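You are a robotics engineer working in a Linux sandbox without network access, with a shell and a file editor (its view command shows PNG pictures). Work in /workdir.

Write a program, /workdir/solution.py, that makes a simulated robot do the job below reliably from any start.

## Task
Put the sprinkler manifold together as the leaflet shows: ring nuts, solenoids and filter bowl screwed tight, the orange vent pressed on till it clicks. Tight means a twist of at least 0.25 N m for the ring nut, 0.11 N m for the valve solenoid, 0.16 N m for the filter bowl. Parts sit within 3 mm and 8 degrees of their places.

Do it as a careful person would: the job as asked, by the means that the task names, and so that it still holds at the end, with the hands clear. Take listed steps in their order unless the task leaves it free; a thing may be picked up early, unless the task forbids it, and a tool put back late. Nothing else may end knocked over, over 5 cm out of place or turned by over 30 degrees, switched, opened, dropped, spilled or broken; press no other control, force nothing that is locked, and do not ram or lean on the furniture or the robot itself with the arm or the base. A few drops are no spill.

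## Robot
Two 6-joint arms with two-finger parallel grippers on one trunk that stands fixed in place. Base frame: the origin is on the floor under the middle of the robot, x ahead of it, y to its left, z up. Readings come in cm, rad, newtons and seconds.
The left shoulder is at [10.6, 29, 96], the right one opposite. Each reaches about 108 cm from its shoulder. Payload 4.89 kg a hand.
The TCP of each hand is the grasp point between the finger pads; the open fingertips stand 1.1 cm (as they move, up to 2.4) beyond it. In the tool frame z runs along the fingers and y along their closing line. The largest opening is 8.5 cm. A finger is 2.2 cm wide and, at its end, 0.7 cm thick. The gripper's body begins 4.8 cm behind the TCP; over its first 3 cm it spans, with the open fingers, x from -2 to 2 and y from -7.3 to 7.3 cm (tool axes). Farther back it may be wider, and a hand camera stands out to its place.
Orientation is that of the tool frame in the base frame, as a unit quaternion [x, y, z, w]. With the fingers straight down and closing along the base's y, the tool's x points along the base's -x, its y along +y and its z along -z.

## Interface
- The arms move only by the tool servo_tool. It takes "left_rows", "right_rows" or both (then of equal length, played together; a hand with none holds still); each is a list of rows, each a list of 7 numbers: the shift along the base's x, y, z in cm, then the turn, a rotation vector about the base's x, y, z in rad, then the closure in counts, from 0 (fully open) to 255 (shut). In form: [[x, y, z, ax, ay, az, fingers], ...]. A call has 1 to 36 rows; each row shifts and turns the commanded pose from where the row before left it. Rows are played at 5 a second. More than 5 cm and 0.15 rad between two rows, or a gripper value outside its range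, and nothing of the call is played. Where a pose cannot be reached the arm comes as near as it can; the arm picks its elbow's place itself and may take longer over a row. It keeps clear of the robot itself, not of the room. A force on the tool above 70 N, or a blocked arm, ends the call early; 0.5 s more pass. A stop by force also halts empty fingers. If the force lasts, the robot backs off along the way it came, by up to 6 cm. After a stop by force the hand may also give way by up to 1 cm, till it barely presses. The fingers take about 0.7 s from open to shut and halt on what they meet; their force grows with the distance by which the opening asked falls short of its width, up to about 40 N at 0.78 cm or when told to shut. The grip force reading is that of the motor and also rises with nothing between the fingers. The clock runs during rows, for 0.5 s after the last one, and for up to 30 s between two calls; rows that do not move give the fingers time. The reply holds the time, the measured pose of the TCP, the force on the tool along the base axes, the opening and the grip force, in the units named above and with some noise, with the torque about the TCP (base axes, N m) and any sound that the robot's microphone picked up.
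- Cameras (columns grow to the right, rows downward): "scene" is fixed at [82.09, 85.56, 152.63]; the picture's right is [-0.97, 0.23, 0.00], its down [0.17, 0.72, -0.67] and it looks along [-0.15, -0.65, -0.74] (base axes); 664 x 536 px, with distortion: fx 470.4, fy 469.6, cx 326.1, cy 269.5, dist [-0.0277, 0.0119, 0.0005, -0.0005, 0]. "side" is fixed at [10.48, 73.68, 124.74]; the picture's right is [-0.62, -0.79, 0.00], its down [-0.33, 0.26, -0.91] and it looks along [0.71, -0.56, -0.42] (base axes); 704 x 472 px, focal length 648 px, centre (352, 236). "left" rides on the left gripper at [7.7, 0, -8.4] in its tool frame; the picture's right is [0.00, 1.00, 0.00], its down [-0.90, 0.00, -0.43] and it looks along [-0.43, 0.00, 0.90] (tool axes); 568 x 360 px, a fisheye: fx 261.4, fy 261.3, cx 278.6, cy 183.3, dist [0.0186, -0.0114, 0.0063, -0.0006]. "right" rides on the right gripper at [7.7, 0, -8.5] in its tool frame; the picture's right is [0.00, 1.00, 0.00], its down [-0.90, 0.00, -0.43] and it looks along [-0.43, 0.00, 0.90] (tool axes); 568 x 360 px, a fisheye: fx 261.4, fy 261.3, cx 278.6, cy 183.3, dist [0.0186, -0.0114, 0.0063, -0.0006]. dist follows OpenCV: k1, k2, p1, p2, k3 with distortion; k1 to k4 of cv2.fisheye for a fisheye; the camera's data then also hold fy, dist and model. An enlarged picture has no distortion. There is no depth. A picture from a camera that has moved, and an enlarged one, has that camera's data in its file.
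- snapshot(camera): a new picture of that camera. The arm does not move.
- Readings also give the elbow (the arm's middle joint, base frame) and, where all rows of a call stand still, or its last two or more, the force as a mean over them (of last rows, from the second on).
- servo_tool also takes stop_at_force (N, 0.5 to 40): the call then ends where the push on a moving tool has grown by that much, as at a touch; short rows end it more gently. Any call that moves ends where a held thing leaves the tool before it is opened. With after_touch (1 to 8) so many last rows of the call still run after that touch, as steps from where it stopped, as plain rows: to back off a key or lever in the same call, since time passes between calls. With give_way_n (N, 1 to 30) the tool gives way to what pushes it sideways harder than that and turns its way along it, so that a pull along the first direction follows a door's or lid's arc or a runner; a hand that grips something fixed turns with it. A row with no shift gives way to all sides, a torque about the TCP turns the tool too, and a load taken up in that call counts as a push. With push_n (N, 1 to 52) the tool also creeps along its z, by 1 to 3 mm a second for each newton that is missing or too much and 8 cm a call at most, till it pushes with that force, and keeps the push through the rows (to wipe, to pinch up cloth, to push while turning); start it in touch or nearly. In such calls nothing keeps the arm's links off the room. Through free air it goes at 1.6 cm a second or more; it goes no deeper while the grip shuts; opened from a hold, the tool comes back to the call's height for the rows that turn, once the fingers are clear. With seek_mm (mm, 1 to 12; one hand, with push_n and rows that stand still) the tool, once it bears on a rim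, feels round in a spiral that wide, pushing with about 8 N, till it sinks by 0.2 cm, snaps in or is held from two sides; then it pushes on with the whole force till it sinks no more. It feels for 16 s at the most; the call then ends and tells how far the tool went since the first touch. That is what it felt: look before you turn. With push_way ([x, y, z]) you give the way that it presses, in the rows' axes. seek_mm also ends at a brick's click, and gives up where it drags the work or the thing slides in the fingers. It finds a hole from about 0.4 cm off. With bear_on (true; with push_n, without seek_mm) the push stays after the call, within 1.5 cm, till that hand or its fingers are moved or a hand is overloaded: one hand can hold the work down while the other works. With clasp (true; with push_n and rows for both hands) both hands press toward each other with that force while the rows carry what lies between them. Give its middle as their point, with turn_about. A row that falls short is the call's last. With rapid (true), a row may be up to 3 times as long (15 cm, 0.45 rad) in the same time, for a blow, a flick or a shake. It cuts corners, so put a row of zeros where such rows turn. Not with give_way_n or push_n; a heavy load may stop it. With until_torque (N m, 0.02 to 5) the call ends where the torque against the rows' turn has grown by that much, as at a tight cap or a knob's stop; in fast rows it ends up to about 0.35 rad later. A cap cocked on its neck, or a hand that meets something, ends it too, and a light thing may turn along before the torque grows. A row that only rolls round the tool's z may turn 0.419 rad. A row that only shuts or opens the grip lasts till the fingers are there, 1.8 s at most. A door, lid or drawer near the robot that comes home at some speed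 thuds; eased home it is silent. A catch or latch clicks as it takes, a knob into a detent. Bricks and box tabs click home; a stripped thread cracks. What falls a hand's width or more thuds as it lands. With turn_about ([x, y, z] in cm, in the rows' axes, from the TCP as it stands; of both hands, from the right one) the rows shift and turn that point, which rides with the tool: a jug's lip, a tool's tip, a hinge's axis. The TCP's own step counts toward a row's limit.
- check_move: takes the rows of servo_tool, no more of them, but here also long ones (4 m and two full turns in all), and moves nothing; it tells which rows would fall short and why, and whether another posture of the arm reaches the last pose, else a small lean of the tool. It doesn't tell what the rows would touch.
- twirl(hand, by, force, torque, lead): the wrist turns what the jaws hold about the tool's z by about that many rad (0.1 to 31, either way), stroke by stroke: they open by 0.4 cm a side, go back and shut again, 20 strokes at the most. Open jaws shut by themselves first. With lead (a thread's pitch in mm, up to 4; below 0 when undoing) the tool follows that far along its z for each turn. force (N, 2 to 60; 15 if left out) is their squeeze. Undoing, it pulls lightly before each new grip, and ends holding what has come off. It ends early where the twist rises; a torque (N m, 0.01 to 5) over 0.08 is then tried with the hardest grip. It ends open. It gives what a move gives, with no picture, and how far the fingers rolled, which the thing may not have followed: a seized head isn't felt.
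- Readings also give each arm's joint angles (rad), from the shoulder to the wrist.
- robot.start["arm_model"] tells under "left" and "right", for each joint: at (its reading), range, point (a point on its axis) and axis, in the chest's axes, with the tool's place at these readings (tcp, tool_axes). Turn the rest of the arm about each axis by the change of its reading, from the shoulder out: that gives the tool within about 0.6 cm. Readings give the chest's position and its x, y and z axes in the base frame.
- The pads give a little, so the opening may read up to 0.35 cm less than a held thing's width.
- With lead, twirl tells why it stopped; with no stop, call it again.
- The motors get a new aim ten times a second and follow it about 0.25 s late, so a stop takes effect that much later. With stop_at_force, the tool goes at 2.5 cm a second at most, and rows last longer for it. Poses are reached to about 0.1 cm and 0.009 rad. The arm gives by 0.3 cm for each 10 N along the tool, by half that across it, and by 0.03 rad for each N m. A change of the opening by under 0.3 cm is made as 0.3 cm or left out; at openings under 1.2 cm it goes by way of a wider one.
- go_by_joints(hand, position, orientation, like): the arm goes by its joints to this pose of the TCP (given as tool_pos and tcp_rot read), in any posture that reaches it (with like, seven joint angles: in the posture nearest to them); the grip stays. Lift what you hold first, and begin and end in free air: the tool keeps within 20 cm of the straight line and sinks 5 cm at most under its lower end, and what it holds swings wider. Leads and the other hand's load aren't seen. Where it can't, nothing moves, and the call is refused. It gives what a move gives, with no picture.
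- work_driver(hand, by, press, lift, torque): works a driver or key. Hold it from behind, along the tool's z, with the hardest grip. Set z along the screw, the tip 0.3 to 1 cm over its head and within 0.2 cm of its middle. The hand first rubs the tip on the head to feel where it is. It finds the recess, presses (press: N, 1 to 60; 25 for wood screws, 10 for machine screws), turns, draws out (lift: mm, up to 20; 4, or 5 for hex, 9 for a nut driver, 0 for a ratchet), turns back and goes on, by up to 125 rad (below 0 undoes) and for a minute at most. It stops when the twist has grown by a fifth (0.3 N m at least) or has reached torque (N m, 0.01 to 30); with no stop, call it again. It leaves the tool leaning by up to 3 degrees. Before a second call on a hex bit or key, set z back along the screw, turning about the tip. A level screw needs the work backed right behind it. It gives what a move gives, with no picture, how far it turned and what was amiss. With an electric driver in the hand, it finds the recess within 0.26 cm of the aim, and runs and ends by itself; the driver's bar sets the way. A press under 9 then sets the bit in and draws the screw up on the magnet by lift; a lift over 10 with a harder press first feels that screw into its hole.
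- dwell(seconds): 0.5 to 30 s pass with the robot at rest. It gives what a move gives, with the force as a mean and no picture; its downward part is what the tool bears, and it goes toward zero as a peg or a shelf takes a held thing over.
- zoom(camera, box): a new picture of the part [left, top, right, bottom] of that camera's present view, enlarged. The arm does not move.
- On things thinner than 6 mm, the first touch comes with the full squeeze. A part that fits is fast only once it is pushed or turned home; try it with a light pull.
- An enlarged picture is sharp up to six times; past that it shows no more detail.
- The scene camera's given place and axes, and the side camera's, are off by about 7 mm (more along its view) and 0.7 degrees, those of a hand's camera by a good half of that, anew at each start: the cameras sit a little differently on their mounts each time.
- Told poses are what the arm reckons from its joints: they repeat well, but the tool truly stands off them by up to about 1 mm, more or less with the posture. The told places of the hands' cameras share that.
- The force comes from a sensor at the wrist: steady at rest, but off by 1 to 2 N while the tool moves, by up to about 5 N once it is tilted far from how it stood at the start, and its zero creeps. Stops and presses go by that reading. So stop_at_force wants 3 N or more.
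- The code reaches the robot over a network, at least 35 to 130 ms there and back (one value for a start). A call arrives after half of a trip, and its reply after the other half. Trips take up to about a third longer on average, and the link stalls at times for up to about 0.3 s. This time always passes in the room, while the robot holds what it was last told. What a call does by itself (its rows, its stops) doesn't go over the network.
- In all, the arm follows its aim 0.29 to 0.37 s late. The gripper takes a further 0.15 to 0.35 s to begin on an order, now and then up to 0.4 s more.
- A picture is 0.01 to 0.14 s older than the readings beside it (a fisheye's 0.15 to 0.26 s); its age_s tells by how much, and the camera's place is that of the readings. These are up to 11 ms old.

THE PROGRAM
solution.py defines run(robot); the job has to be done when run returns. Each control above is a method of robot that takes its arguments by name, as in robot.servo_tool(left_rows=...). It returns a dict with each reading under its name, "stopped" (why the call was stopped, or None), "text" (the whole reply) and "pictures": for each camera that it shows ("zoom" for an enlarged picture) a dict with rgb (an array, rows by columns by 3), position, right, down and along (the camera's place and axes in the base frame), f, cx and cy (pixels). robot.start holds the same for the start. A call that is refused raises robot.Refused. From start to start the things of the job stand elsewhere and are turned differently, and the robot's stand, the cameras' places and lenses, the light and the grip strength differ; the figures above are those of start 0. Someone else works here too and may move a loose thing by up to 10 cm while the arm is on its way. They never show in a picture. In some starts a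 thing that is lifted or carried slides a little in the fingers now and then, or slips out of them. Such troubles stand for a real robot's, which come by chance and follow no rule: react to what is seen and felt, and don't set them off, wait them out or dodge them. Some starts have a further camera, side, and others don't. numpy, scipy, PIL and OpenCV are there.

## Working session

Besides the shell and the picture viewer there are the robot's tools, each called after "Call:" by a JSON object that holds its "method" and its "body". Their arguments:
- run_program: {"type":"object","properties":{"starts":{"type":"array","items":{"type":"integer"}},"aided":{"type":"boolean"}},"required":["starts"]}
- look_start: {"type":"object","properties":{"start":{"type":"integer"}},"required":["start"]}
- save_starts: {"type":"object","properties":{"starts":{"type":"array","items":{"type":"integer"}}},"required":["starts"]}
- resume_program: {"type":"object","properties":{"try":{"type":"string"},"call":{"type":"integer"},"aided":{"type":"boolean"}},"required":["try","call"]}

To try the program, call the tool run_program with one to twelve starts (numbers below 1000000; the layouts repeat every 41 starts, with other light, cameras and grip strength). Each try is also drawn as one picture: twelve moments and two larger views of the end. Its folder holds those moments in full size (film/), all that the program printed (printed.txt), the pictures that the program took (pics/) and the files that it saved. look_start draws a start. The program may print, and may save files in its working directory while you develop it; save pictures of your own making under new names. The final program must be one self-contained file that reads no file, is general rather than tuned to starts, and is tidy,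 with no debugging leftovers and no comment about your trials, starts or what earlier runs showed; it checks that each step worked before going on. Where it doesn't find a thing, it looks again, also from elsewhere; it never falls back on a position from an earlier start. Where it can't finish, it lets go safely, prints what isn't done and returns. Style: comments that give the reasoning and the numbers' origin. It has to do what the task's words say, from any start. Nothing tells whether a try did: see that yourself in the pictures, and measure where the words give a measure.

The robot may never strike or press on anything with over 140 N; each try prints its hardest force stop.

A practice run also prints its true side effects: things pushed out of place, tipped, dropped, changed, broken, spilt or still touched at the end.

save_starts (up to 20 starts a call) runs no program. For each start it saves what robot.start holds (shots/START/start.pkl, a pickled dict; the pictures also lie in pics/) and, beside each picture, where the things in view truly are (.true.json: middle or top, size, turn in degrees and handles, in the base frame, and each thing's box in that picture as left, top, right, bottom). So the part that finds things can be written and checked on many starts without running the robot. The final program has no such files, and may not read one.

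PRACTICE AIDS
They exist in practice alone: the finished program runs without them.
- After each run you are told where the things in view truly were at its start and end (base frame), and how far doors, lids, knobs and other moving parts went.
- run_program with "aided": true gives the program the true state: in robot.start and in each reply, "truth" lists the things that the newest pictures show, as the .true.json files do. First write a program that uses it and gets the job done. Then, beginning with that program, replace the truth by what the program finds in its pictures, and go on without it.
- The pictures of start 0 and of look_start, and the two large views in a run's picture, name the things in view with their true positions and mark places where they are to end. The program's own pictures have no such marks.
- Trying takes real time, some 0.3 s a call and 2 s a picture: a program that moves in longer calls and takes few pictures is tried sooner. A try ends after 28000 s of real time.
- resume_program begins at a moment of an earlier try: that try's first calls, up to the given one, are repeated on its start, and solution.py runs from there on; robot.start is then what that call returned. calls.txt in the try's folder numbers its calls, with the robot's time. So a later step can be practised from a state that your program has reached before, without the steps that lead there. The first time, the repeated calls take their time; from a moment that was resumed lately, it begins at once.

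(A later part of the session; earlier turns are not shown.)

Call:
{"method": "run_program", "body": {"starts": [0,4,7,8,11,18,24,26], "aided": true}}

```text
start 0: the program ran to its end; ended at 30 s after 19 calls; force stops 0; side effects: none; picture: runs/013_start0/film.png
truly, at the start (base frame, cm): sprinkler manifold middle [76.1, 17.9, 77.5], turned -91.0 degrees; valve diaphragm middle [79.9, 38.9, 76.2], turned 171.0 degrees; bonnet spring middle [78.1, 59.8, 74.8], turned 179.0 degrees; valve bonnet middle [69.9, 53.6, 76.2], turned 18.0 degrees; valve diaphragm middle [94.7, 41.5, 76.2], turned -52.0 degrees; bonnet spring middle [97.0, 46.5, 75.1], turned -147.0 degrees; valve bonnet middle [83.6, 51.7, 76.6], turned 16.0 degrees; filter screen middle [87.4, 57.4, 78.1], turned -55.0 degrees; ring nut middle [76.0, -10.9, 76.1], turned 27.0 degrees; valve solenoid middle [87.2, -11.5, 76.5], turned 1.0 degrees; ring nut middle [76.6, -20.7, 76.1], turned 82.0 degrees; valve solenoid middle [85.2, -0.5, 76.5], turned 85.0 degrees; filter bowl middle [91.0, -16.2, 78.5], turned -89.0 degrees; air vent middle [93.7, -8.3, 76.8], turned 97.0 degrees; parts board middle [83.0, 46.5, 75.0], turned -90.0 degrees; parts board middle [82.6, -10.8, 75.0], turned -89.0 degrees
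truly, at the end (base frame, cm): sprinkler manifold middle [76.1, 17.9, 77.5], turned -91.0 degrees; valve diaphragm middle [79.9, 38.9, 76.2], turned 171.0 degrees; bonnet spring middle [78.1, 59.8, 74.8], turned 179.0 degrees; valve bonnet middle [69.9, 53.6, 76.2], turned 18.0 degrees; valve diaphragm middle [94.7, 41.5, 76.2], turned -52.0 degrees; bonnet spring middle [97.0, 46.5, 75.1], turned -147.0 degrees; valve bonnet middle [83.6, 51.7, 76.6], turned 16.0 degrees; filter screen middle [87.4, 57.4, 78.1], turned -55.0 degrees; ring nut middle [76.0, -10.9, 76.1], turned 27.0 degrees; valve solenoid middle [87.2, -11.5, 76.5], turned 1.0 degrees; ring nut middle [76.6, -20.7, 76.1], turned 82.0 degrees; valve solenoid middle [85.2, -0.5, 76.5], turned 85.0 degrees; filter bowl middle [91.0, -16.2, 78.5], turned -89.0 degrees; air vent middle [93.7, -8.3, 76.8], turned 97.0 degrees

start 4: the program ran to its end; ended at 30 s after 19 calls; force stops 0; side effects: none; picture: runs/013_start4/film.png
truly, at the start (base frame, cm): sprinkler manifold middle [77.8, 14.0, 77.5], turned -76.0 degrees; valve diaphragm middle [85.3, 34.2, 76.2], turned -173.0 degrees; bonnet spring middle [74.2, 43.3, 76.3], turned 77.0 degrees; valve bonnet middle [74.4, 54.9, 75.4], turned -126.0 degrees; valve diaphragm middle [98.0, 41.4, 75.0], turned 101.0 degrees; bonnet spring middle [100.2, 36.5, 75.1], turned 155.0 degrees; valve bonnet middle [84.2, 54.3, 76.0], turned -103.0 degrees; filter screen middle [78.5, 37.8, 78.1], turned -122.0 degrees; ring nut middle [77.8, -8.9, 76.1], turned -82.0 degrees; valve solenoid middle [84.7, -4.8, 76.5], turned 69.0 degrees; ring nut middle [70.9, -25.6, 75.7], turned 126.0 degrees; valve solenoid middle [78.6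, -15.4, 76.5], turned 24.0 degrees; filter bowl middle [96.0, -19.9, 76.6], turned 35.0 degrees; air vent middle [100.0, -12.1, 75.6], turned -175.0 degrees; parts board middle [82.7, -15.6, 75.0], turned -94.0 degrees; parts board middle [83.0, 41.5, 75.0], turned -90.0 degrees
truly, at the end (base frame, cm): sprinkler manifold middle [77.8, 14.0, 77.5], turned -76.0 degrees; valve diaphragm middle [85.3, 34.2, 76.2], turned -173.0 degrees; bonnet spring middle [74.2, 43.3, 76.3], turned 77.0 degrees; valve bonnet middle [74.4, 54.9, 75.4], turned -126.0 degrees; valve diaphragm middle [98.0, 41.4, 75.0], turned 101.0 degrees; bonnet spring middle [100.2, 36.5, 75.1], turned 155.0 degrees; valve bonnet middle [84.2, 54.3, 76.0], turned -103.0 degrees; filter screen middle [78.5, 37.8, 78.1], turned -122.0 degrees; ring nut middle [77.8, -8.9, 76.1], turned -82.0 degrees; valve solenoid middle [84.7, -4.8, 76.5], turned 69.0 degrees; ring nut middle [70.9, -25.6, 75.7], turned 126.0 degrees; valve solenoid middle [78.6, -15.4, 76.5], turned 24.0 degrees; filter bowl middle [96.0, -19.9, 76.6], turned 35.0 degrees; air vent middle [100.0, -12.1, 75.6], turned -175.0 degrees

start 7: the program ran to its end; ended at 30 s after 19 calls; force stops 0; side effects: none; picture: runs/013_start7/film.png
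truly, at the start (base frame, cm): sprinkler manifold middle [84.2, 22.0, 77.5], turned -83.0 degrees; valve diaphragm middle [74.4, 39.8, 75.9], turned 77.0 degrees; bonnet spring middle [79.9, 49.0, 76.3], turned -10.0 degrees; valve bonnet middle [81.9, 54.1, 76.6], turned -163.0 degrees; valve diaphragm middle [95.7, 41.8, 75.9], turned -48.0 degrees; bonnet spring middle [97.3, 49.7, 75.1], turned -110.0 degrees; valve bonnet middle [72.9, 66.3, 75.4], turned -159.0 degrees; filter screen middle [89.9, 65.5, 76.9], turned -61.0 degrees; ring nut middle [87.7, -7.0, 76.1], turned -159.0 degrees; valve solenoid middle [85.1, -16.9, 76.5], turned -100.0 degrees; ring nut middle [74.5, -10.3, 76.1], turned -14.0 degrees; valve solenoid middle [80.6, -18.8, 75.3], turned -89.0 degrees; filter bowl middle [96.5, -11.7, 77.0], turned -69.0 degrees; air vent middle [99.3, -3.2, 75.6], turned 63.0 degrees; parts board middle [83.0, 51.5, 75.0], turned -90.0 degrees; parts board middle [85.1, -6.0, 75.0], turned -94.0 degrees
truly, at the end (base frame, cm): sprinkler manifold middle [84.2, 22.0, 77.5], turned -83.0 degrees; valve diaphragm middle [74.4, 39.8, 75.9], turned 77.0 degrees; bonnet spring middle [79.9, 49.0, 76.3], turned -10.0 degrees; valve bonnet middle [81.9, 54.1, 76.6], turned -163.0 degrees; valve diaphragm middle [95.7, 41.8, 75.9], turned -48.0 degrees; bonnet spring middle [97.3, 49.7, 75.1], turned -110.0 degrees; valve bonnet middle [72.9, 66.3, 75.4], turned -159.0 degrees; filter screen middle [89.9, 65.5, 76.9], turned -61.0 degrees; ring nut middle [87.7, -7.0, 76.1], turned -159.0 degrees; valve solenoid middle [85.1, -16.9, 76.5], turned -100.0 degrees; ring nut middle [74.5, -10.3, 76.1], turned -14.0 degrees; valve solenoid middle [80.6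, -18.8, 75.3], turned -89.0 degrees; filter bowl middle [96.5, -11.7, 77.0], turned -69.0 degrees; air vent middle [99.3, -3.2, 75.6], turned 63.0 degrees

start 8: the program ran to its end; ended at 31 s after 19 calls; force stops 0; side effects: none; picture: runs/013_start8/film.png
truly, at the start (base frame, cm): sprinkler manifold middle [79.8, 17.5, 77.5], turned 166.0 degrees; valve diaphragm middle [74.4, 37.0, 76.2], turned 167.0 degrees; bonnet spring middle [75.3, 52.2, 76.3], turned -162.0 degrees; valve bonnet middle [94.7, 60.4, 75.4], turned 19.0 degrees; valve diaphragm middle [94.0, 34.7, 75.8], turned -9.0 degrees; bonnet spring middle [89.3, 38.6, 76.3], turned 47.0 degrees; valve bonnet middle [82.7, 53.5, 76.6], turned 135.0 degrees; filter screen middle [77.7, 63.9, 75.1], turned 52.0 degrees; ring nut middle [86.6, 1.0, 76.1], turned -73.0 degrees; valve solenoid middle [85.7, -6.5, 76.5], turned 78.0 degrees; ring nut middle [71.8, -12.6, 76.1], turned 91.0 degrees; valve solenoid middle [87.2, -18.7, 76.5], turned -114.0 degrees; filter bowl middle [100.6, -14.3, 76.0], turned 163.0 degrees; air vent middle [95.6, -2.6, 75.5], turned 69.0 degrees; parts board middle [82.3, -9.4, 75.0], turned -86.0 degrees
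truly, at the end (base frame, cm): sprinkler manifold middle [79.8, 17.5, 77.5], turned 166.0 degrees; valve diaphragm middle [74.4, 37.0, 76.2], turned 167.0 degrees; bonnet spring middle [75.3, 52.2, 76.3], turned -162.0 degrees; valve bonnet middle [94.7, 60.4, 75.4], turned 19.0 degrees; valve diaphragm middle [94.0, 34.7, 75.8], turned -9.0 degrees; bonnet spring middle [89.3, 38.6, 76.3], turned 47.0 degrees; valve bonnet middle [82.7, 53.5, 76.6], turned 135.0 degrees; filter screen middle [77.7, 63.9, 75.1], turned 52.0 degrees; ring nut middle [86.6, 1.0, 76.1], turned -73.0 degrees; valve solenoid middle [85.7, -6.5, 76.5], turned 78.0 degrees; ring nut middle [71.8, -12.6, 76.1], turned 91.0 degrees; valve solenoid middle [87.2, -18.7, 76.5], turned -114.0 degrees; filter bowl middle [100.6, -14.3, 76.0], turned 163.0 degrees; air vent middle [95.6, -2.6, 75.5], turned 69.0 degrees

start 11: the program ran to its end; ended at 30 s after 19 calls; force stops 0; side effects: none; picture: runs/013_start11/film.png
truly, at the start (base frame, cm): sprinkler manifold middle [82.4, 19.1, 77.5], turned 162.0 degrees; valve diaphragm middle [72.0, 34.6, 75.8], turned 66.0 degrees; bonnet spring middle [83.9, 46.5, 76.3], turned -127.0 degrees; valve bonnet middle [92.5, 60.3, 75.4], turned -53.0 degrees; valve diaphragm middle [97.2, 44.9, 75.0], turned 55.0 degrees; bonnet spring middle [93.6, 37.9, 76.3], turned 96.0 degrees; valve bonnet middle [94.8, 52.6, 76.6], turned -20.0 degrees; filter screen middle [82.9, 61.3, 75.1], turned 4.0 degrees; ring nut middle [73.1, -1.4, 75.8], turned -138.0 degrees; valve solenoid middle [87.9, -7.2, 76.5], turned 34.0 degrees; ring nut middle [71.5, -17.0, 75.9], turned 145.0 degrees; valve solenoid middle [84.8,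 -13.3, 76.5], turned 177.0 degrees; filter bowl middle [92.3, -16.9, 78.5], turned -92.0 degrees; air vent middle [98.2, -8.5, 75.6], turned 118.0 degrees; parts board middle [83.0, 46.5, 75.0], turned -90.0 degrees; blue painting t-shirt middle [82.3, 77.8, 78.4], its own corners (two of the hem, then the upper outer ends) [[81.5, 87.2, 74.3], [84.2, 76.8, 74.2], [69.4, 85.9, 75.2], [88.2, 84.7, 74.1]], the middle of its top edge [79.1, 66.8, 74.4], 12% lying open
truly, at the end (base frame, cm): sprinkler manifold middle [82.4, 19.1, 77.5], turned 162.0 degrees; valve diaphragm middle [72.0, 34.6, 75.8], turned 66.0 degrees; bonnet spring middle [83.9, 46.5, 76.3], turned -127.0 degrees; valve bonnet middle [92.5, 60.3, 75.4], turned -53.0 degrees; valve diaphragm middle [97.2, 44.9, 75.0], turned 55.0 degrees; bonnet spring middle [93.6, 37.9, 76.3], turned 96.0 degrees; valve bonnet middle [94.8, 52.6, 76.6], turned -20.0 degrees; filter screen middle [82.9, 61.3, 75.1], turned 4.0 degrees; ring nut middle [73.1, -1.4, 75.8], turned -138.0 degrees; valve solenoid middle [87.9, -7.2, 76.5], turned 34.0 degrees; ring nut middle [71.5, -17.0, 75.9], turned 145.0 degrees; valve solenoid middle [84.8, -13.3, 76.5], turned 177.0 degrees; filter bowl middle [92.3, -16.9, 78.5], turned -92.0 degrees; air vent middle [98.2, -8.5, 75.6], turned 118.0 degrees

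start 18: the program ran to its end; ended at 29 s after 19 calls; force stops 0; side effects: none; picture: runs/013_start18/film.png
truly, at the start (base frame, cm): sprinkler manifold middle [78.6, 16.3, 77.5], turned 2.0 degrees; valve diaphragm middle [74.3, 35.8, 76.2], turned -22.0 degrees; bonnet spring middle [92.9, 59.8, 75.1], turned -5.0 degrees; valve bonnet middle [82.1, 58.6, 76.2], turned 138.0 degrees; valve diaphragm middle [96.8, 40.9, 75.6], turned -110.0 degrees; bonnet spring middle [94.3, 46.1, 76.3], turned 9.0 degrees; valve bonnet middle [73.1, 48.7, 76.6], turned -46.0 degrees; filter screen middle [85.2, 46.5, 78.1], turned 83.0 degrees; ring nut middle [80.6, 1.8, 75.8], turned -110.0 degrees; valve solenoid middle [81.9, -13.9, 76.5], turned 175.0 degrees; ring nut middle [77.9, -22.1, 75.9], turned -87.0 degrees; valve solenoid middle [81.1, -26.3, 75.3], turned 49.0 degrees; filter bowl middle [97.7, -14.3, 76.7], turned -26.0 degrees; air vent middle [89.7, -10.9, 76.8], turned 13.0 degrees; parts board middle [83.0, 46.5, 75.0], turned -90.0 degrees
truly, at the end (base frame, cm): sprinkler manifold middle [78.6, 16.3, 77.5], turned 2.0 degrees; valve diaphragm middle [74.3, 35.8, 76.2], turned -22.0 degrees; bonnet spring middle [92.9, 59.8, 75.1], turned -5.0 degrees; valve bonnet middle [82.1, 58.6, 76.2], turned 138.0 degrees; valve diaphragm middle [96.8, 40.9, 75.6], turned -110.0 degrees; bonnet spring middle [94.3, 46.1, 76.3], turned 9.0 degrees; valve bonnet middle [73.1, 48.7, 76.6], turned -46.0 degrees; filter screen middle [85.2, 46.5, 78.1], turned 83.0 degrees; ring nut middle [80.6, 1.8, 75.8], turned -110.0 degrees; valve solenoid middle [81.9, -13.9, 76.5], turned 175.0 degrees; ring nut middle [77.9, -22.1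, 75.9], turned -87.0 degrees; valve solenoid middle [81.1, -26.3, 75.3], turned 49.0 degrees; filter bowl middle [97.7, -14.3, 76.7], turned -26.0 degrees; air vent middle [89.7, -10.9, 76.8], turned 13.0 degrees

start 24: the program ran to its end; ended at 31 s after 19 calls; force stops 0; side effects: none; picture: runs/013_start24/film.png
truly, at the start (base frame, cm): sprinkler manifold middle [83.2, 21.5, 77.5], turned -7.0 degrees; valve diaphragm middle [86.0, 34.8, 75.9], turned 165.0 degrees; bonnet spring middle [72.1, 47.6, 76.3], turned 114.0 degrees; valve bonnet middle [82.7, 59.0, 76.1], turned -62.0 degrees; valve diaphragm middle [99.1, 43.6, 75.0], turned 166.0 degrees; bonnet spring middle [96.9, 34.6, 75.1], turned 153.0 degrees; valve bonnet middle [94.0, 54.3, 76.6], turned 131.0 degrees; filter screen middle [90.1, 60.0, 76.9], turned -92.0 degrees; ring nut middle [72.6, -3.0, 76.1], turned -134.0 degrees; valve solenoid middle [92.5, -23.9, 75.3], turned -59.0 degrees; ring nut middle [72.2, -16.3, 76.1], turned 132.0 degrees; valve solenoid middle [84.0, -19.0, 76.5], turned -47.0 degrees; filter bowl middle [93.0, -13.6, 77.2], turned 133.0 degrees; air vent middle [101.2, -10.7, 75.6], turned -155.0 degrees; parts board middle [83.0, -10.0, 75.0], turned -83.0 degrees; parts board middle [83.0, 46.5, 75.0], turned -90.0 degrees
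truly, at the end (base frame, cm): sprinkler manifold middle [83.2, 21.5, 77.5], turned -7.0 degrees; valve diaphragm middle [86.0, 34.8, 75.9], turned 165.0 degrees; bonnet spring middle [72.1, 47.6, 76.3], turned 114.0 degrees; valve bonnet middle [82.7, 59.0, 76.1], turned -62.0 degrees; valve diaphragm middle [99.1, 43.6, 75.0], turned 166.0 degrees; bonnet spring middle [96.9, 34.6, 75.1], turned 153.0 degrees; valve bonnet middle [94.0, 54.3, 76.6], turned 131.0 degrees; filter screen middle [90.1, 60.0, 76.9], turned -92.0 degrees; ring nut middle [72.6, -3.0, 76.1], turned -134.0 degrees; valve solenoid middle [92.5, -23.9, 75.3], turned -59.0 degrees; ring nut middle [72.2, -16.3, 76.1], turned 132.0 degrees; valve solenoid middle [84.0, -19.0, 76.5], turned -47.0 degrees; filter bowl middle [93.0, -13.6, 77.2], turned 133.0 degrees; air vent middle [101.2, -10.7, 75.6], turned -155.0 degrees

start 26: the program ran to its end; ended at 31 s after 19 calls; force stops 0; side effects: none; picture: runs/013_start26/film.png
truly, at the start (base frame, cm): sprinkler manifold middle [77.8, 26.8, 77.5], turned 0.0 degrees; valve diaphragm middle [74.1, 49.0, 76.2], turned 52.0 degrees; bonnet spring middle [81.1, 54.6, 76.3], turned 5.0 degrees; valve bonnet middle [71.4, 59.8, 76.6], turned -16.0 degrees; valve diaphragm middle [93.1, 44.8, 75.9], turned -126.0 degrees; bonnet spring middle [96.9, 54.2, 75.1], turned -144.0 degrees; valve bonnet middle [84.3, 70.3, 75.4], turned -103.0 degrees; filter screen middle [75.6, 70.8, 76.9], turned 106.0 degrees; ring nut middle [73.4, 6.3, 76.1], turned 114.0 degrees; valve solenoid middle [85.7, 7.9, 76.5], turned -3.0 degrees; ring nut middle [71.5, -11.6, 75.6], turned -128.0 degrees; valve solenoid middle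 [89.1, -7.0, 76.5], turned -2.0 degrees; filter bowl middle [97.7, -7.9, 76.6], turned 40.0 degrees; air vent middle [97.0, 11.7, 75.4], turned 34.0 degrees; parts board middle [83.0, 56.5, 75.0], turned -90.0 degrees; parts board middle [83.0, -0.5, 75.0], turned -90.0 degrees
truly, at the end (base frame, cm): sprinkler manifold middle [77.8, 26.8, 77.5], turned 0.0 degrees; valve diaphragm middle [74.1, 49.0, 76.2], turned 52.0 degrees; bonnet spring middle [81.1, 54.6, 76.3], turned 5.0 degrees; valve bonnet middle [71.4, 59.8, 76.6], turned -16.0 degrees; valve diaphragm middle [93.1, 44.8, 75.9], turned -126.0 degrees; bonnet spring middle [96.9, 54.2, 75.1], turned -144.0 degrees; valve bonnet middle [84.3, 70.3, 75.4], turned -103.0 degrees; filter screen middle [75.6, 70.8, 76.9], turned 106.0 degrees; ring nut middle [73.4, 6.3, 76.1], turned 114.0 degrees; valve solenoid middle [85.7, 7.9, 76.5], turned -3.0 degrees; ring nut middle [71.5, -11.6, 75.6], turned -128.0 degrees; valve solenoid middle [89.1, -7.0, 76.5], turned -2.0 degrees; filter bowl middle [97.7, -7.9, 76.6], turned 40.0 degrees; air vent middle [97.0, 11.7, 75.4], turned 34.0 degrees
```

```bash
cd /workdir; tail -n 12 runs/013_start*/log.txt | grep -v '^\[\|^$' | cut -c1-200
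```

```text
==> runs/013_start0/log.txt <==
find 0.7415472 [76.  17.6 74. ] 268.0 [76.1, 17.9, 77.5] -91.0
Traceback (most recent call last):
  File "solution.py", line 996, in run
    rec['cal'][a.side]=pack(a.look_round(B.origin+3*UP,14)); print('cal',a.reply['time'])
                            ~~~~~~~~~~~~^^^^^^^^^^^^^^^^^^
  File "solution.py", line 957, in look_round
    at, axes, costs = self.viewpoints(point, distances[:, None], self.heading(point) + turns, pitches)
                      ~~~~~~~~~~~~~~~^^^^^^^^^^^^^^^^^^^^^^^^^^^^^^^^^^^^^^^^^^^^^^^^^^^^^^^^^^^^^^^^^
  File "solution.py", line 928, in viewpoints
    at = point - axes @ (CAMERA_AT + distance * CAMERA_AXES @ unit([np.tan(aside), -np.tan(above), 1]))
                                     ~~~~~~~~~^~~~~~~~~~~~~
ValueError: operands could not be broadcast together with shapes (130,1) (3,3) 
==> runs/013_start11/log.txt <==
find 0.4814246 [56.8 44.8 74. ] 264.0 [82.4, 19.1, 77.5] 162.0
Traceback (most recent call last):
  File "solution.py", line 996, in run
    rec['cal'][a.side]=pack(a.look_round(B.origin+3*UP,14)); print('cal',a.reply['time'])
                            ~~~~~~~~~~~~^^^^^^^^^^^^^^^^^^
  File "solution.py", line 957, in look_round
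    at, axes, costs = self.viewpoints(point, distances[:, None], self.heading(point) + turns, pitches)
                      ~~~~~~~~~~~~~~~^^^^^^^^^^^^^^^^^^^^^^^^^^^^^^^^^^^^^^^^^^^^^^^^^^^^^^^^^^^^^^^^^
  File "solution.py", line 928, in viewpoints
    at = point - axes @ (CAMERA_AT + distance * CAMERA_AXES @ unit([np.tan(aside), -np.tan(above), 1]))
                                     ~~~~~~~~~^~~~~~~~~~~~~
ValueError: operands could not be broadcast together with shapes (130,1) (3,3) 
==> runs/013_start18/log.txt <==
find 0.64229244 [78.4 16.  74. ] 4.0 [78.6, 16.3, 77.5] 2.0
Traceback (most recent call last):
  File "solution.py", line 996, in run
    rec['cal'][a.side]=pack(a.look_round(B.origin+3*UP,14)); print('cal',a.reply['time'])
                            ~~~~~~~~~~~~^^^^^^^^^^^^^^^^^^
  File "solution.py", line 957, in look_round
    at, axes, costs = self.viewpoints(point, distances[:, None], self.heading(point) + turns, pitches)
                      ~~~~~~~~~~~~~~~^^^^^^^^^^^^^^^^^^^^^^^^^^^^^^^^^^^^^^^^^^^^^^^^^^^^^^^^^^^^^^^^^
  File "solution.py", line 928, in viewpoints
    at = point - axes @ (CAMERA_AT + distance * CAMERA_AXES @ unit([np.tan(aside), -np.tan(above), 1]))
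                                     ~~~~~~~~~^~~~~~~~~~~~~
ValueError: operands could not be broadcast together with shapes (130,1) (3,3) 
==> runs/013_start24/log.txt <==
find 0.7018339 [83.2 21.6 74. ] 352.0 [83.2, 21.5, 77.5] -7.0
Traceback (most recent call last):
  File "solution.py", line 996, in run
    rec['cal'][a.side]=pack(a.look_round(B.origin+3*UP,14)); print('cal',a.reply['time'])
                            ~~~~~~~~~~~~^^^^^^^^^^^^^^^^^^
  File "solution.py", line 957, in look_round
    at, axes, costs = self.viewpoints(point, distances[:, None], self.heading(point) + turns, pitches)
                      ~~~~~~~~~~~~~~~^^^^^^^^^^^^^^^^^^^^^^^^^^^^^^^^^^^^^^^^^^^^^^^^^^^^^^^^^^^^^^^^^
  File "solution.py", line 928, in viewpoints
    at = point - axes @ (CAMERA_AT + distance * CAMERA_AXES @ unit([np.tan(aside), -np.tan(above), 1]))
                                     ~~~~~~~~~^~~~~~~~~~~~~
ValueError: operands could not be broadcast together with shapes (130,1) (3,3) 
==> runs/013_start26/log.txt <==
find 0.49770337 [77.6 26.4 74. ] 0.0 [77.8, 26.8, 77.5] 0.0
Traceback (most recent call last):
  File "solution.py", line 996, in run
    rec['cal'][a.side]=pack(a.look_round(B.origin+3*UP,14)); print('cal',a.reply['time'])
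                            ~~~~~~~~~~~~^^^^^^^^^^^^^^^^^^
  File "solution.py", line 957, in look_round
    at, axes, costs = self.viewpoints(point, distances[:, None], self.heading(point) + turns, pitches)
                      ~~~~~~~~~~~~~~~^^^^^^^^^^^^^^^^^^^^^^^^^^^^^^^^^^^^^^^^^^^^^^^^^^^^^^^^^^^^^^^^^
  File "solution.py", line 928, in viewpoints
    at = point - axes @ (CAMERA_AT + distance * CAMERA_AXES @ unit([np.tan(aside), -np.tan(above), 1]))
                                     ~~~~~~~~~^~~~~~~~~~~~~
ValueError: operands could not be broadcast together with shapes (130,1) (3,3) 
==> runs/013_start4/log.txt <==
find 0.75706804 [77.6 14.4 74. ] 284.0 [77.8, 14.0, 77.5] -76.0
Traceback (most recent call last):
  File "solution.py", line 996, in run
    rec['cal'][a.side]=pack(a.look_round(B.origin+3*UP,14)); print('cal',a.reply['time'])
                            ~~~~~~~~~~~~^^^^^^^^^^^^^^^^^^
  File "solution.py", line 957, in look_round
    at, axes, costs = self.viewpoints(point, distances[:, None], self.heading(point) + turns, pitches)
                      ~~~~~~~~~~~~~~~^^^^^^^^^^^^^^^^^^^^^^^^^^^^^^^^^^^^^^^^^^^^^^^^^^^^^^^^^^^^^^^^^
  File "solution.py", line 928, in viewpoints
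    at = point - axes @ (CAMERA_AT + distance * CAMERA_AXES @ unit([np.tan(aside), -np.tan(above), 1]))
                                     ~~~~~~~~~^~~~~~~~~~~~~
ValueError: operands could not be broadcast together with shapes (130,1) (3,3) 
==> runs/013_start7/log.txt <==
find 0.6865553 [84.  21.6 74. ] 276.0 [84.2, 22.0, 77.5] -83.0
Traceback (most recent call last):
  File "solution.py", line 996, in run
    rec['cal'][a.side]=pack(a.look_round(B.origin+3*UP,14)); print('cal',a.reply['time'])
                            ~~~~~~~~~~~~^^^^^^^^^^^^^^^^^^
  File "solution.py", line 957, in look_round
    at, axes, costs = self.viewpoints(point, distances[:, None], self.heading(point) + turns, pitches)
                      ~~~~~~~~~~~~~~~^^^^^^^^^^^^^^^^^^^^^^^^^^^^^^^^^^^^^^^^^^^^^^^^^^^^^^^^^^^^^^^^^
  File "solution.py", line 928, in viewpoints
    at = point - axes @ (CAMERA_AT + distance * CAMERA_AXES @ unit([np.tan(aside), -np.tan(above), 1]))
                                     ~~~~~~~~~^~~~~~~~~~~~~
ValueError: operands could not be broadcast together with shapes (130,1) (3,3) 
==> runs/013_start8/log.txt <==
find 0.69208366 [80.  17.6 74. ] 168.0 [79.8, 17.5, 77.5] 166.0
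Traceback (most recent call last):
  File "solution.py", line 996, in run
    rec['cal'][a.side]=pack(a.look_round(B.origin+3*UP,14)); print('cal',a.reply['time'])
                            ~~~~~~~~~~~~^^^^^^^^^^^^^^^^^^
  File "solution.py", line 957, in look_round
    at, axes, costs = self.viewpoints(point, distances[:, None], self.heading(point) + turns, pitches)
                      ~~~~~~~~~~~~~~~^^^^^^^^^^^^^^^^^^^^^^^^^^^^^^^^^^^^^^^^^^^^^^^^^^^^^^^^^^^^^^^^^
  File "solution.py", line 928, in viewpoints
    at = point - axes @ (CAMERA_AT + distance * CAMERA_AXES @ unit([np.tan(aside), -np.tan(above), 1]))
                                     ~~~~~~~~~^~~~~~~~~~~~~
ValueError: operands could not be broadcast together with shapes (130,1) (3,3) 
```

```bash
cd /workdir; ls; ls src dev; wc -l src/*
```

```text
__pycache__
dev
mont.py
pics
runs
shots
show_truth.py
solution.py
src
start0
tmp
dev:
build.sh
calib.py
data.py
fitman.py
fitman2.py
fitman3.py
fitparts.py
geo.py
h_rec.py
handfit.py
lib.py
resume.py
t_col.py
t_kin.py
t_parts.py
truths.py
x1.py
x2.py
x3.py
x4.py
x4lib.py
x5.py
x6.py
xlib.py

src:
a_shapes.py
b_vision.py
c_bench.py
d_arm.py
  279 src/a_shapes.py
  261 src/b_vision.py
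  165 src/c_bench.py
  274 src/d_arm.py
  979 total
```

```bash
cd /workdir; cat src/a_shapes.py
```

```text
"""Puts the sprinkler manifold together as its leaflet shows.

Every part is a solid of revolution, so its pose is a middle and an axis. The hand cameras
find it by laying its known shape over their pictures. The left hand, which reaches all seats
with its fingers straight down, does the fitting; a part that lies on its side or out of that
hand's reach is first stood up where it can be taken from above. Each step is checked, and
whatever has moved, slid or fallen is looked for again.

Units are cm, rad, N and N m. Shapes and colours were measured in the cameras' pictures.
"""
import functools
import itertools
from dataclasses import dataclass

import cv2
import numpy as np
from scipy.spatial.transform import Rotation

UP = np.array([0.0, 0.0, 1.0])


class Setback(Exception):
    """A step did not work; the part is looked for and tried again."""


# ---------------------------------------------------------------- geometry

def unit(v):
    v = np.asarray(v, float)
    return v / np.maximum(np.linalg.norm(v, axis=-1, keepdims=True), 1e-12)


def dot(a, b):
    return (a * b).sum(-1)


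def turn(vector):
    """The rotation matrix of a rotation vector, or of each in a list."""
    return Rotation.from_rotvec(vector).as_matrix()


def turn_between(old, new):
    """The rotation vector, in base axes, from one orientation to another."""
    return Rotation.from_matrix(new @ np.swapaxes(old, -1, -2)).as_rotvec()


def spin(angle):
    """A turn about the vertical."""
    return turn(np.multiply.outer(angle, UP))


def frame(axis, toward=(1.0, 0.013, 0.007)):
    """Axes (as columns) with z along `axis` and x as near to `toward` as can be."""
    z = unit(axis)
    y = unit(np.cross(z, toward))
    return np.stack([np.cross(y, z), y, z], -1)


def angle_between(a, b):
    return np.arccos(np.clip(dot(unit(a), unit(b)), -1, 1))


def circle(count):
    """Evenly spread level directions."""
    return spin(np.arange(count) * 2 * np.pi / count)[:, :, 0]


class Lathe:
    """A solid of revolution; its outline of (radius, height) runs up the outside."""

    CELL, BORDER = 0.025, 0.6

    def __init__(self, outline, at=(0, 0, 0), axis=UP):
        self.outline = np.array(outline, float)
        self.at, self.axes = np.array(at, float), frame(axis)
        self.corner = np.array([0, self.outline[:, 1].min() - self.BORDER])
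        corners = np.round((self.outline - self.corner) / self.CELL).astype(np.int32)
        solid = np.zeros(corners.max(0)[::-1] + int(self.BORDER / self.CELL), np.uint8)
        cv2.fillPoly(solid, [corners], 1)
        self.table = self.CELL * (cv2.distanceTransform(1 - solid, cv2.DIST_L2, 5)
                                  - cv2.distanceTransform(solid, cv2.DIST_L2, 5))

    def distance(self, points):
        """Signed distance from the surface (below 0 inside); it levels off at BORDER."""
        local = (points - self.at) @ self.axes
        column = np.hypot(local[..., 0], local[..., 1]) / self.CELL + 0.5
        row = (local[..., 2] - self.corner[1]) / self.CELL + 0.5
        rows, columns = self.table.shape
        return self.table[row.clip(0, rows - 1).astype(int), column.clip(0, columns - 1).astype(int)]

    def edges(self, eye, step):
        """Points and tangents on the rims, and on the flanks' silhouettes as seen from `eye`."""
        eye = (eye - self.at) @ self.axes
        points, tangents = [], []
        for (r, z), (r2, z2) in zip(self.outline, np.roll(self.outline, -1, 0)):
            if r > 0:
                out = circle(max(12, int(2 * np.pi * r / step)))
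                points.append(r * out + z * UP)
                tangents.append(np.cross(UP, out))
            if z2 - z > step and min(r, r2) > 0:
                slope = (r2 - r) / (z2 - z)
                grazing = (r + slope * (eye[2] - z)) / max(np.hypot(*eye[:2]), 1e-6)
                if abs(grazing) < 1:
                    rise = np.arange(step / 2, z2 - z, step)[:, None]
                    for sign in (-1, 1):
                        out = spin(np.arctan2(eye[1], eye[0]) + sign * np.arccos(grazing))[:, 0]
                        points.append((r + slope * rise) * out + (z + rise) * UP)
                        tangents.append(np.tile(unit(slope * out + UP), (len(rise), 1)))
        return np.vstack(points) @ self.axes.T + self.at, np.vstack(tangents) @ self.axes.T

    def skin(self):
        """Points all over the surface, close enough to leave no hole in the height map."""
        ends = zip(self.outline, np.roll(self.outline, -1, 0))
        rings = np.vstack([np.linspace(a, b, int(np.linalg.norm(b - a) / 0.13) + 2) for a, b in ends])
        points = np.vstack([r * circle(int(48 * r) + 1) + z * UP for r, z in rings])
        return points @ self.axes.T + self.at


def rod(radius, low, high):
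    return [(0, low), (radius, low), (radius, high), (0, high)]


# ---------------------------------------------------------------- the things of the job

@dataclass(eq=False)
class Kind:
    """One kind of part. Its own heights count from its underside, seat heights from the bench."""

    name: str
    outline: list      # (radius, height)
    paint: list        # (from this height on, colour)
    holds: list        # (height, width) of places where fingers get a grip; the first is the best
    seats: list        # (x, y) on the manifold
    rim: float         # its underside may first touch something at this height
    rest: float        # and comes to rest here when it is put on
    home: float        # and ends here
    pitch: float = 0   # of its thread, in mm
    tight: float = 0   # the twist that the task asks for

    def __post_init__(self):
        self.radius, self.height = np.max(self.outline, 0)
        self.solid = Lathe(np.array(self.outline) - [0, self.height / 2])

    def below(self, axis):
        """How far the lowest point lies under the middle."""
        r, z = self.solid.outline.T
        up = axis[..., 2:]
        return (r * np.sqrt(np.maximum(0, 1 - up ** 2)) - z * up).max(-1)

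    def dots(self):
        """What it looks like from each tenth degree off its axis: points, colour and area.

        160 points lie on the surface in sight. 60 more form a halo just outside of it, where
        its colours must not show; they bear the number after the last colour.
        """
        random = np.random.default_rng(0)
        size = np.hypot(self.radius, self.height / 2) + 0.4
        points, colours, areas = [], [], []
        for angle in np.radians(np.arange(0, 181, 10)):
            sight = turn([0, angle, 0])
            starts = random.uniform(-size, size, (2500, 2)) @ sight[:, :2].T
            rays = starts[:, None] + np.arange(-size, size, 0.06)[:, None] * sight[:, 2]
            distance = self.solid.distance(rays)
            miss = distance.min(1)
            met = rays[np.arange(len(rays)), np.maximum(distance, 0).argmin(1)]
            on, halo = met[miss <= 0], met[(miss > 0.06) & (miss < 0.36)]
            share = (2 * size) ** 2 / len(rays)
            areas.append(np.r_[[share * len(on) / 160] * 160, [share * len(halo) / 60] * 60])
            on, halo = np.resize(on, (160, 3)), np.resize(halo, (60, 3))
            band = np.searchsorted([z for z, _ in self.paint[1:]], on[:, 2] + self.height / 2)
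            points.append(np.r_[on, halo])
            colours.append(np.r_[band, [len(self.paint)] * 60])
        return np.array(points, np.float32), np.array(colours), np.array(areas)


@dataclass(eq=False)
class Part:
    kind: Kind
    middle: np.ndarray
    axis: np.ndarray   # from its underside to its top


VALVES, PORTS = [(0, -2.4), (9, -2.4)], [(0, 4.2), (9, 4.2)]
FILTER_HEAD, VENT_POST = [(-9, -2.4)], [(-9, 4.2)]

DIAPHRAGM = Kind(
    "diaphragm", [(0, 0), (1.85, 0), (1.85, 0.3), (0.5, 0.3), (0.5, 1.85), (0.35, 2), (0, 2)],
    [(0, "maroon"), (0.36, "white")], [(1.5, 1.0), (0.15, 3.7)], VALVES, 6.0, 5.1, 5.1)
SPRING = Kind(
    "spring", [(0.6, 0), (0.8, 0), (0.8, 2.2), (0.6, 2.2)],
    [(0, "steel")], [(1.6, 1.6), (1.1, 1.6)], VALVES, 7.1, 5.45, 5.45)
BONNET = Kind(
    "bonnet", [(0, 0), (1.9, 0), (1.9, 0.7), (2.35, 0.7), (2.35, 1), (1.5, 1), (1.5, 2.6),
               (1.3, 2.8), (0, 2.8)],
    [(0, "green")], [(2.2, 3.0), (0.85, 4.7)], VALVES, 7.7, 5.5, 5.5)
NUT = Kind(
    "ring nut", [(2.45, 0), (2.87, 0), (2.87, 1.5), (2.78, 1.8), (1.62, 1.8), (1.62, 1.5), (2.45, 1.5)],
    [(0, "grey")], [(1.2, 5.8)], VALVES, 8.3, 5.8, 5.2, pitch=3, tight=0.25)
SOLENOID = Kind(
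    "solenoid", [(0, 0), (0.6, 0), (0.7, 0.1), (0.7, 1), (1.28, 1), (1.28, 3.25), (1.28, 3.7),
                 (1.28, 4.25), (1.12, 4.4), (0.27, 4.4), (0.27, 4.8), (0, 4.8)],
    [(0, "black"), (3.25, "yellow"), (3.7, "black"), (4.45, "brass")], [(3.3, 2.6), (2.4, 2.6)],
    PORTS, 5.8, 5.4, 5.0, pitch=2, tight=0.11)
SCREEN = Kind(
    "filter screen", [(0, 0), (1.1, 0), (1.1, 0.7), (1.02, 0.7), (1.02, 5), (1.1, 5), (1.1, 5.68),
                      (0.98, 5.8), (0, 5.8)],
    [(0, "red"), (0.72, "mesh"), (4.98, "red")], [(4.6, 2.2), (2.9, 2.2), (1.7, 2.2)],
    FILTER_HEAD, 6.0, 5.0, 5.0)
BOWL = Kind(
    "filter bowl", [(1.76, 0), (2.16, 0), (2.16, 1.6), (1.87, 1.6), (1.87, 6.3), (1.46, 6.7), (0, 6.7),
                    (0, 6.3), (1.4, 6.3), (1.76, 5.9)],
    [(0, "blue")], [(4.9, 3.75), (3.5, 3.75)], FILTER_HEAD, 10.8, 5.65, 5.05, pitch=3, tight=0.16)
VENT = Kind(
    "air vent", [(0.8, 0), (1.27, 0), (1.27, 2.15), (1.45, 2.15), (1.45, 2.8), (1.04, 3.2), (0, 3.2),
                 (0, 2.1), (0.8, 2.1)],
    [(0, "orange")], [(2.3, 2.9)], VENT_POST, 7.0, 5.1, 5.0)
LEAFLET_ORDER = [DIAPHRAGM, SPRING, BONNET, NUT, SOLENOID, SCREEN, BOWL, VENT]

# The bare manifold, about the middle of its base's underside, with x along the main pipe.
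BASE_SIZE = np.array([27.0, 15.0, 1.8])
MANIFOLD_BODY = (
    [Lathe([(0, 1.8), (2.4, 1.8), (2.4, 6), (2, 6), (2, 5), (0, 5)], (x, y, 0)) for x, y in VALVES]
    + [Lathe([(0, 1.8), (1.2, 1.8), (1.2, 5.8), (0.75, 5.8), (0.75, 4.9), (0, 4.9)], (x, y, 0))
       for x, y in PORTS]
    + [Lathe([(0, 1.8), (2, 1.8), (2, 4.8), (1.7, 4.8), (1.7, 6), (1.15, 6), (1.15, 5), (0, 5)], (x, y, 0))
       for x, y in FILTER_HEAD]
    + [Lathe([(0, 1.8), (1.2, 1.8), (1.2, 4.8), (0.75, 4.8), (0.75, 6.65), (0.6, 6.8), (0, 6.8)], (x, y, 0))
       for x, y in VENT_POST]
    + [Lathe(rod(1.1, -7.1, y), (x, 0, 3.2), (0, 1, 0)) for x, y in VALVES]
    + [Lathe(rod(0.8, -2.4, y), (x, 0, 3.2), (0, 1, 0)) for x, y in PORTS + VENT_POST]
    + [Lathe([(0, -13.3), (1.6, -13.3), (1.6, -11.7), (1.3, -11.7), (1.3, 12), (1.6, 12), (1.6, 13.4),
              (0, 13.4)], (0, -2.4, 3.2), (1, 1e-9, 0))])
# Spots on it, seen from above, whose colours tell where it stands and which way round.
MANIFOLD_MARKS = {
    "black": np.vstack([np.r_[seat, 5.8] + radius * circle(count) for seats, radius, count in (
        (VALVES, 1.9, 10), (FILTER_HEAD, 1.4, 8), (PORTS, 0.8, 6)) for seat in seats]
        + [[(x, y, 4) for x, _ in VALVES for y in (-6.5, -5.5)],
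           [(x, y, 4) for x, _ in PORTS + VENT_POST for y in (1, 2)]]),
    "brass": np.array([(-12.5, y, 4.5) for y in (-3.2, -2.4, -1.6)] + [(-9, 4.2, 6.5)]),
    "white": np.array([(x, y, 4.4) for x in (-6, -3.2, 3.2, 5.9, 12.7) for y in (-2.9, -1.9)]),
    "wood": np.array([(x, y, 1.8) for x in (-12.5, -4.5, 4.5, 12.5) for y in (1.5, 4, 6.5)]),
}

# The gripper (a Robotiq 2F-85). Its fingertips swing forward as they shut.
WIDEST = 8.52
CAMERA_AT = np.array([7.7, 0, -8.45])
CAMERA_LEAN = 0.445   # of its line of sight, from the tool's z toward the fingers
CAMERA_AXES = turn([0, -CAMERA_LEAN, 0]) @ spin(np.pi / 2)


def fingertip(gap):
    """How far the fingertips stand beyond the TCP."""
    return np.interp(gap, [0, 1.8, 2.85, 3.85, 5.25, 6.85, WIDEST], [2.38, 2.39, 2.36, 2.26, 2.03, 1.65, 1.08])


def finger_boxes(gap):
    """Pad, its carrier, the joint behind it and the links, as (x, y, z) ranges in the tool frame."""
    y, z = gap / 2, fingertip(gap)
    boxes = [(1.1, 0.75, z - 3.75, z), (0.8, 1.35, z - 3.75, z - 1.1), (1.4, 2.4, z - 4.6, z - 3.4),
             (2.0, 3.2, z - 6.2, z - 4.4), (2.0, 5 - 0.45 * y, -9.5, z - 6.2)]
    return [((-half, half), (side * y, side * (y + thick)), (back, front))
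            for half, thick, back, front in boxes for side in (-1, 1)]


# The palm, the camera on its strut and the plug opposite.
BODY_BOXES = [((-3, 3), (-4.3, 4.3), (-8, -6.3)), ((-3.8, 3.8), (-3.8, 3.8), (-19, -8)),
              ((3.8, 9.8), (-1.7, 1.7), (-12, -7.6)), ((-6, -3.8), (-2, 2), (-13, -8.5))]


@functools.cache
def hand_points(gap):
    """Points on the hand's boxes, closest together on the pads, which go between things."""
    points = []
    for i, box in enumerate(finger_boxes(gap) + BODY_BOXES):
        step = 0.75 if i < 2 else 2.6
        points += itertools.product(*[np.linspace(a, b, int(abs(b - a) / step + 1.99)) for a, b in box])
    return np.array(points, np.float32)
```

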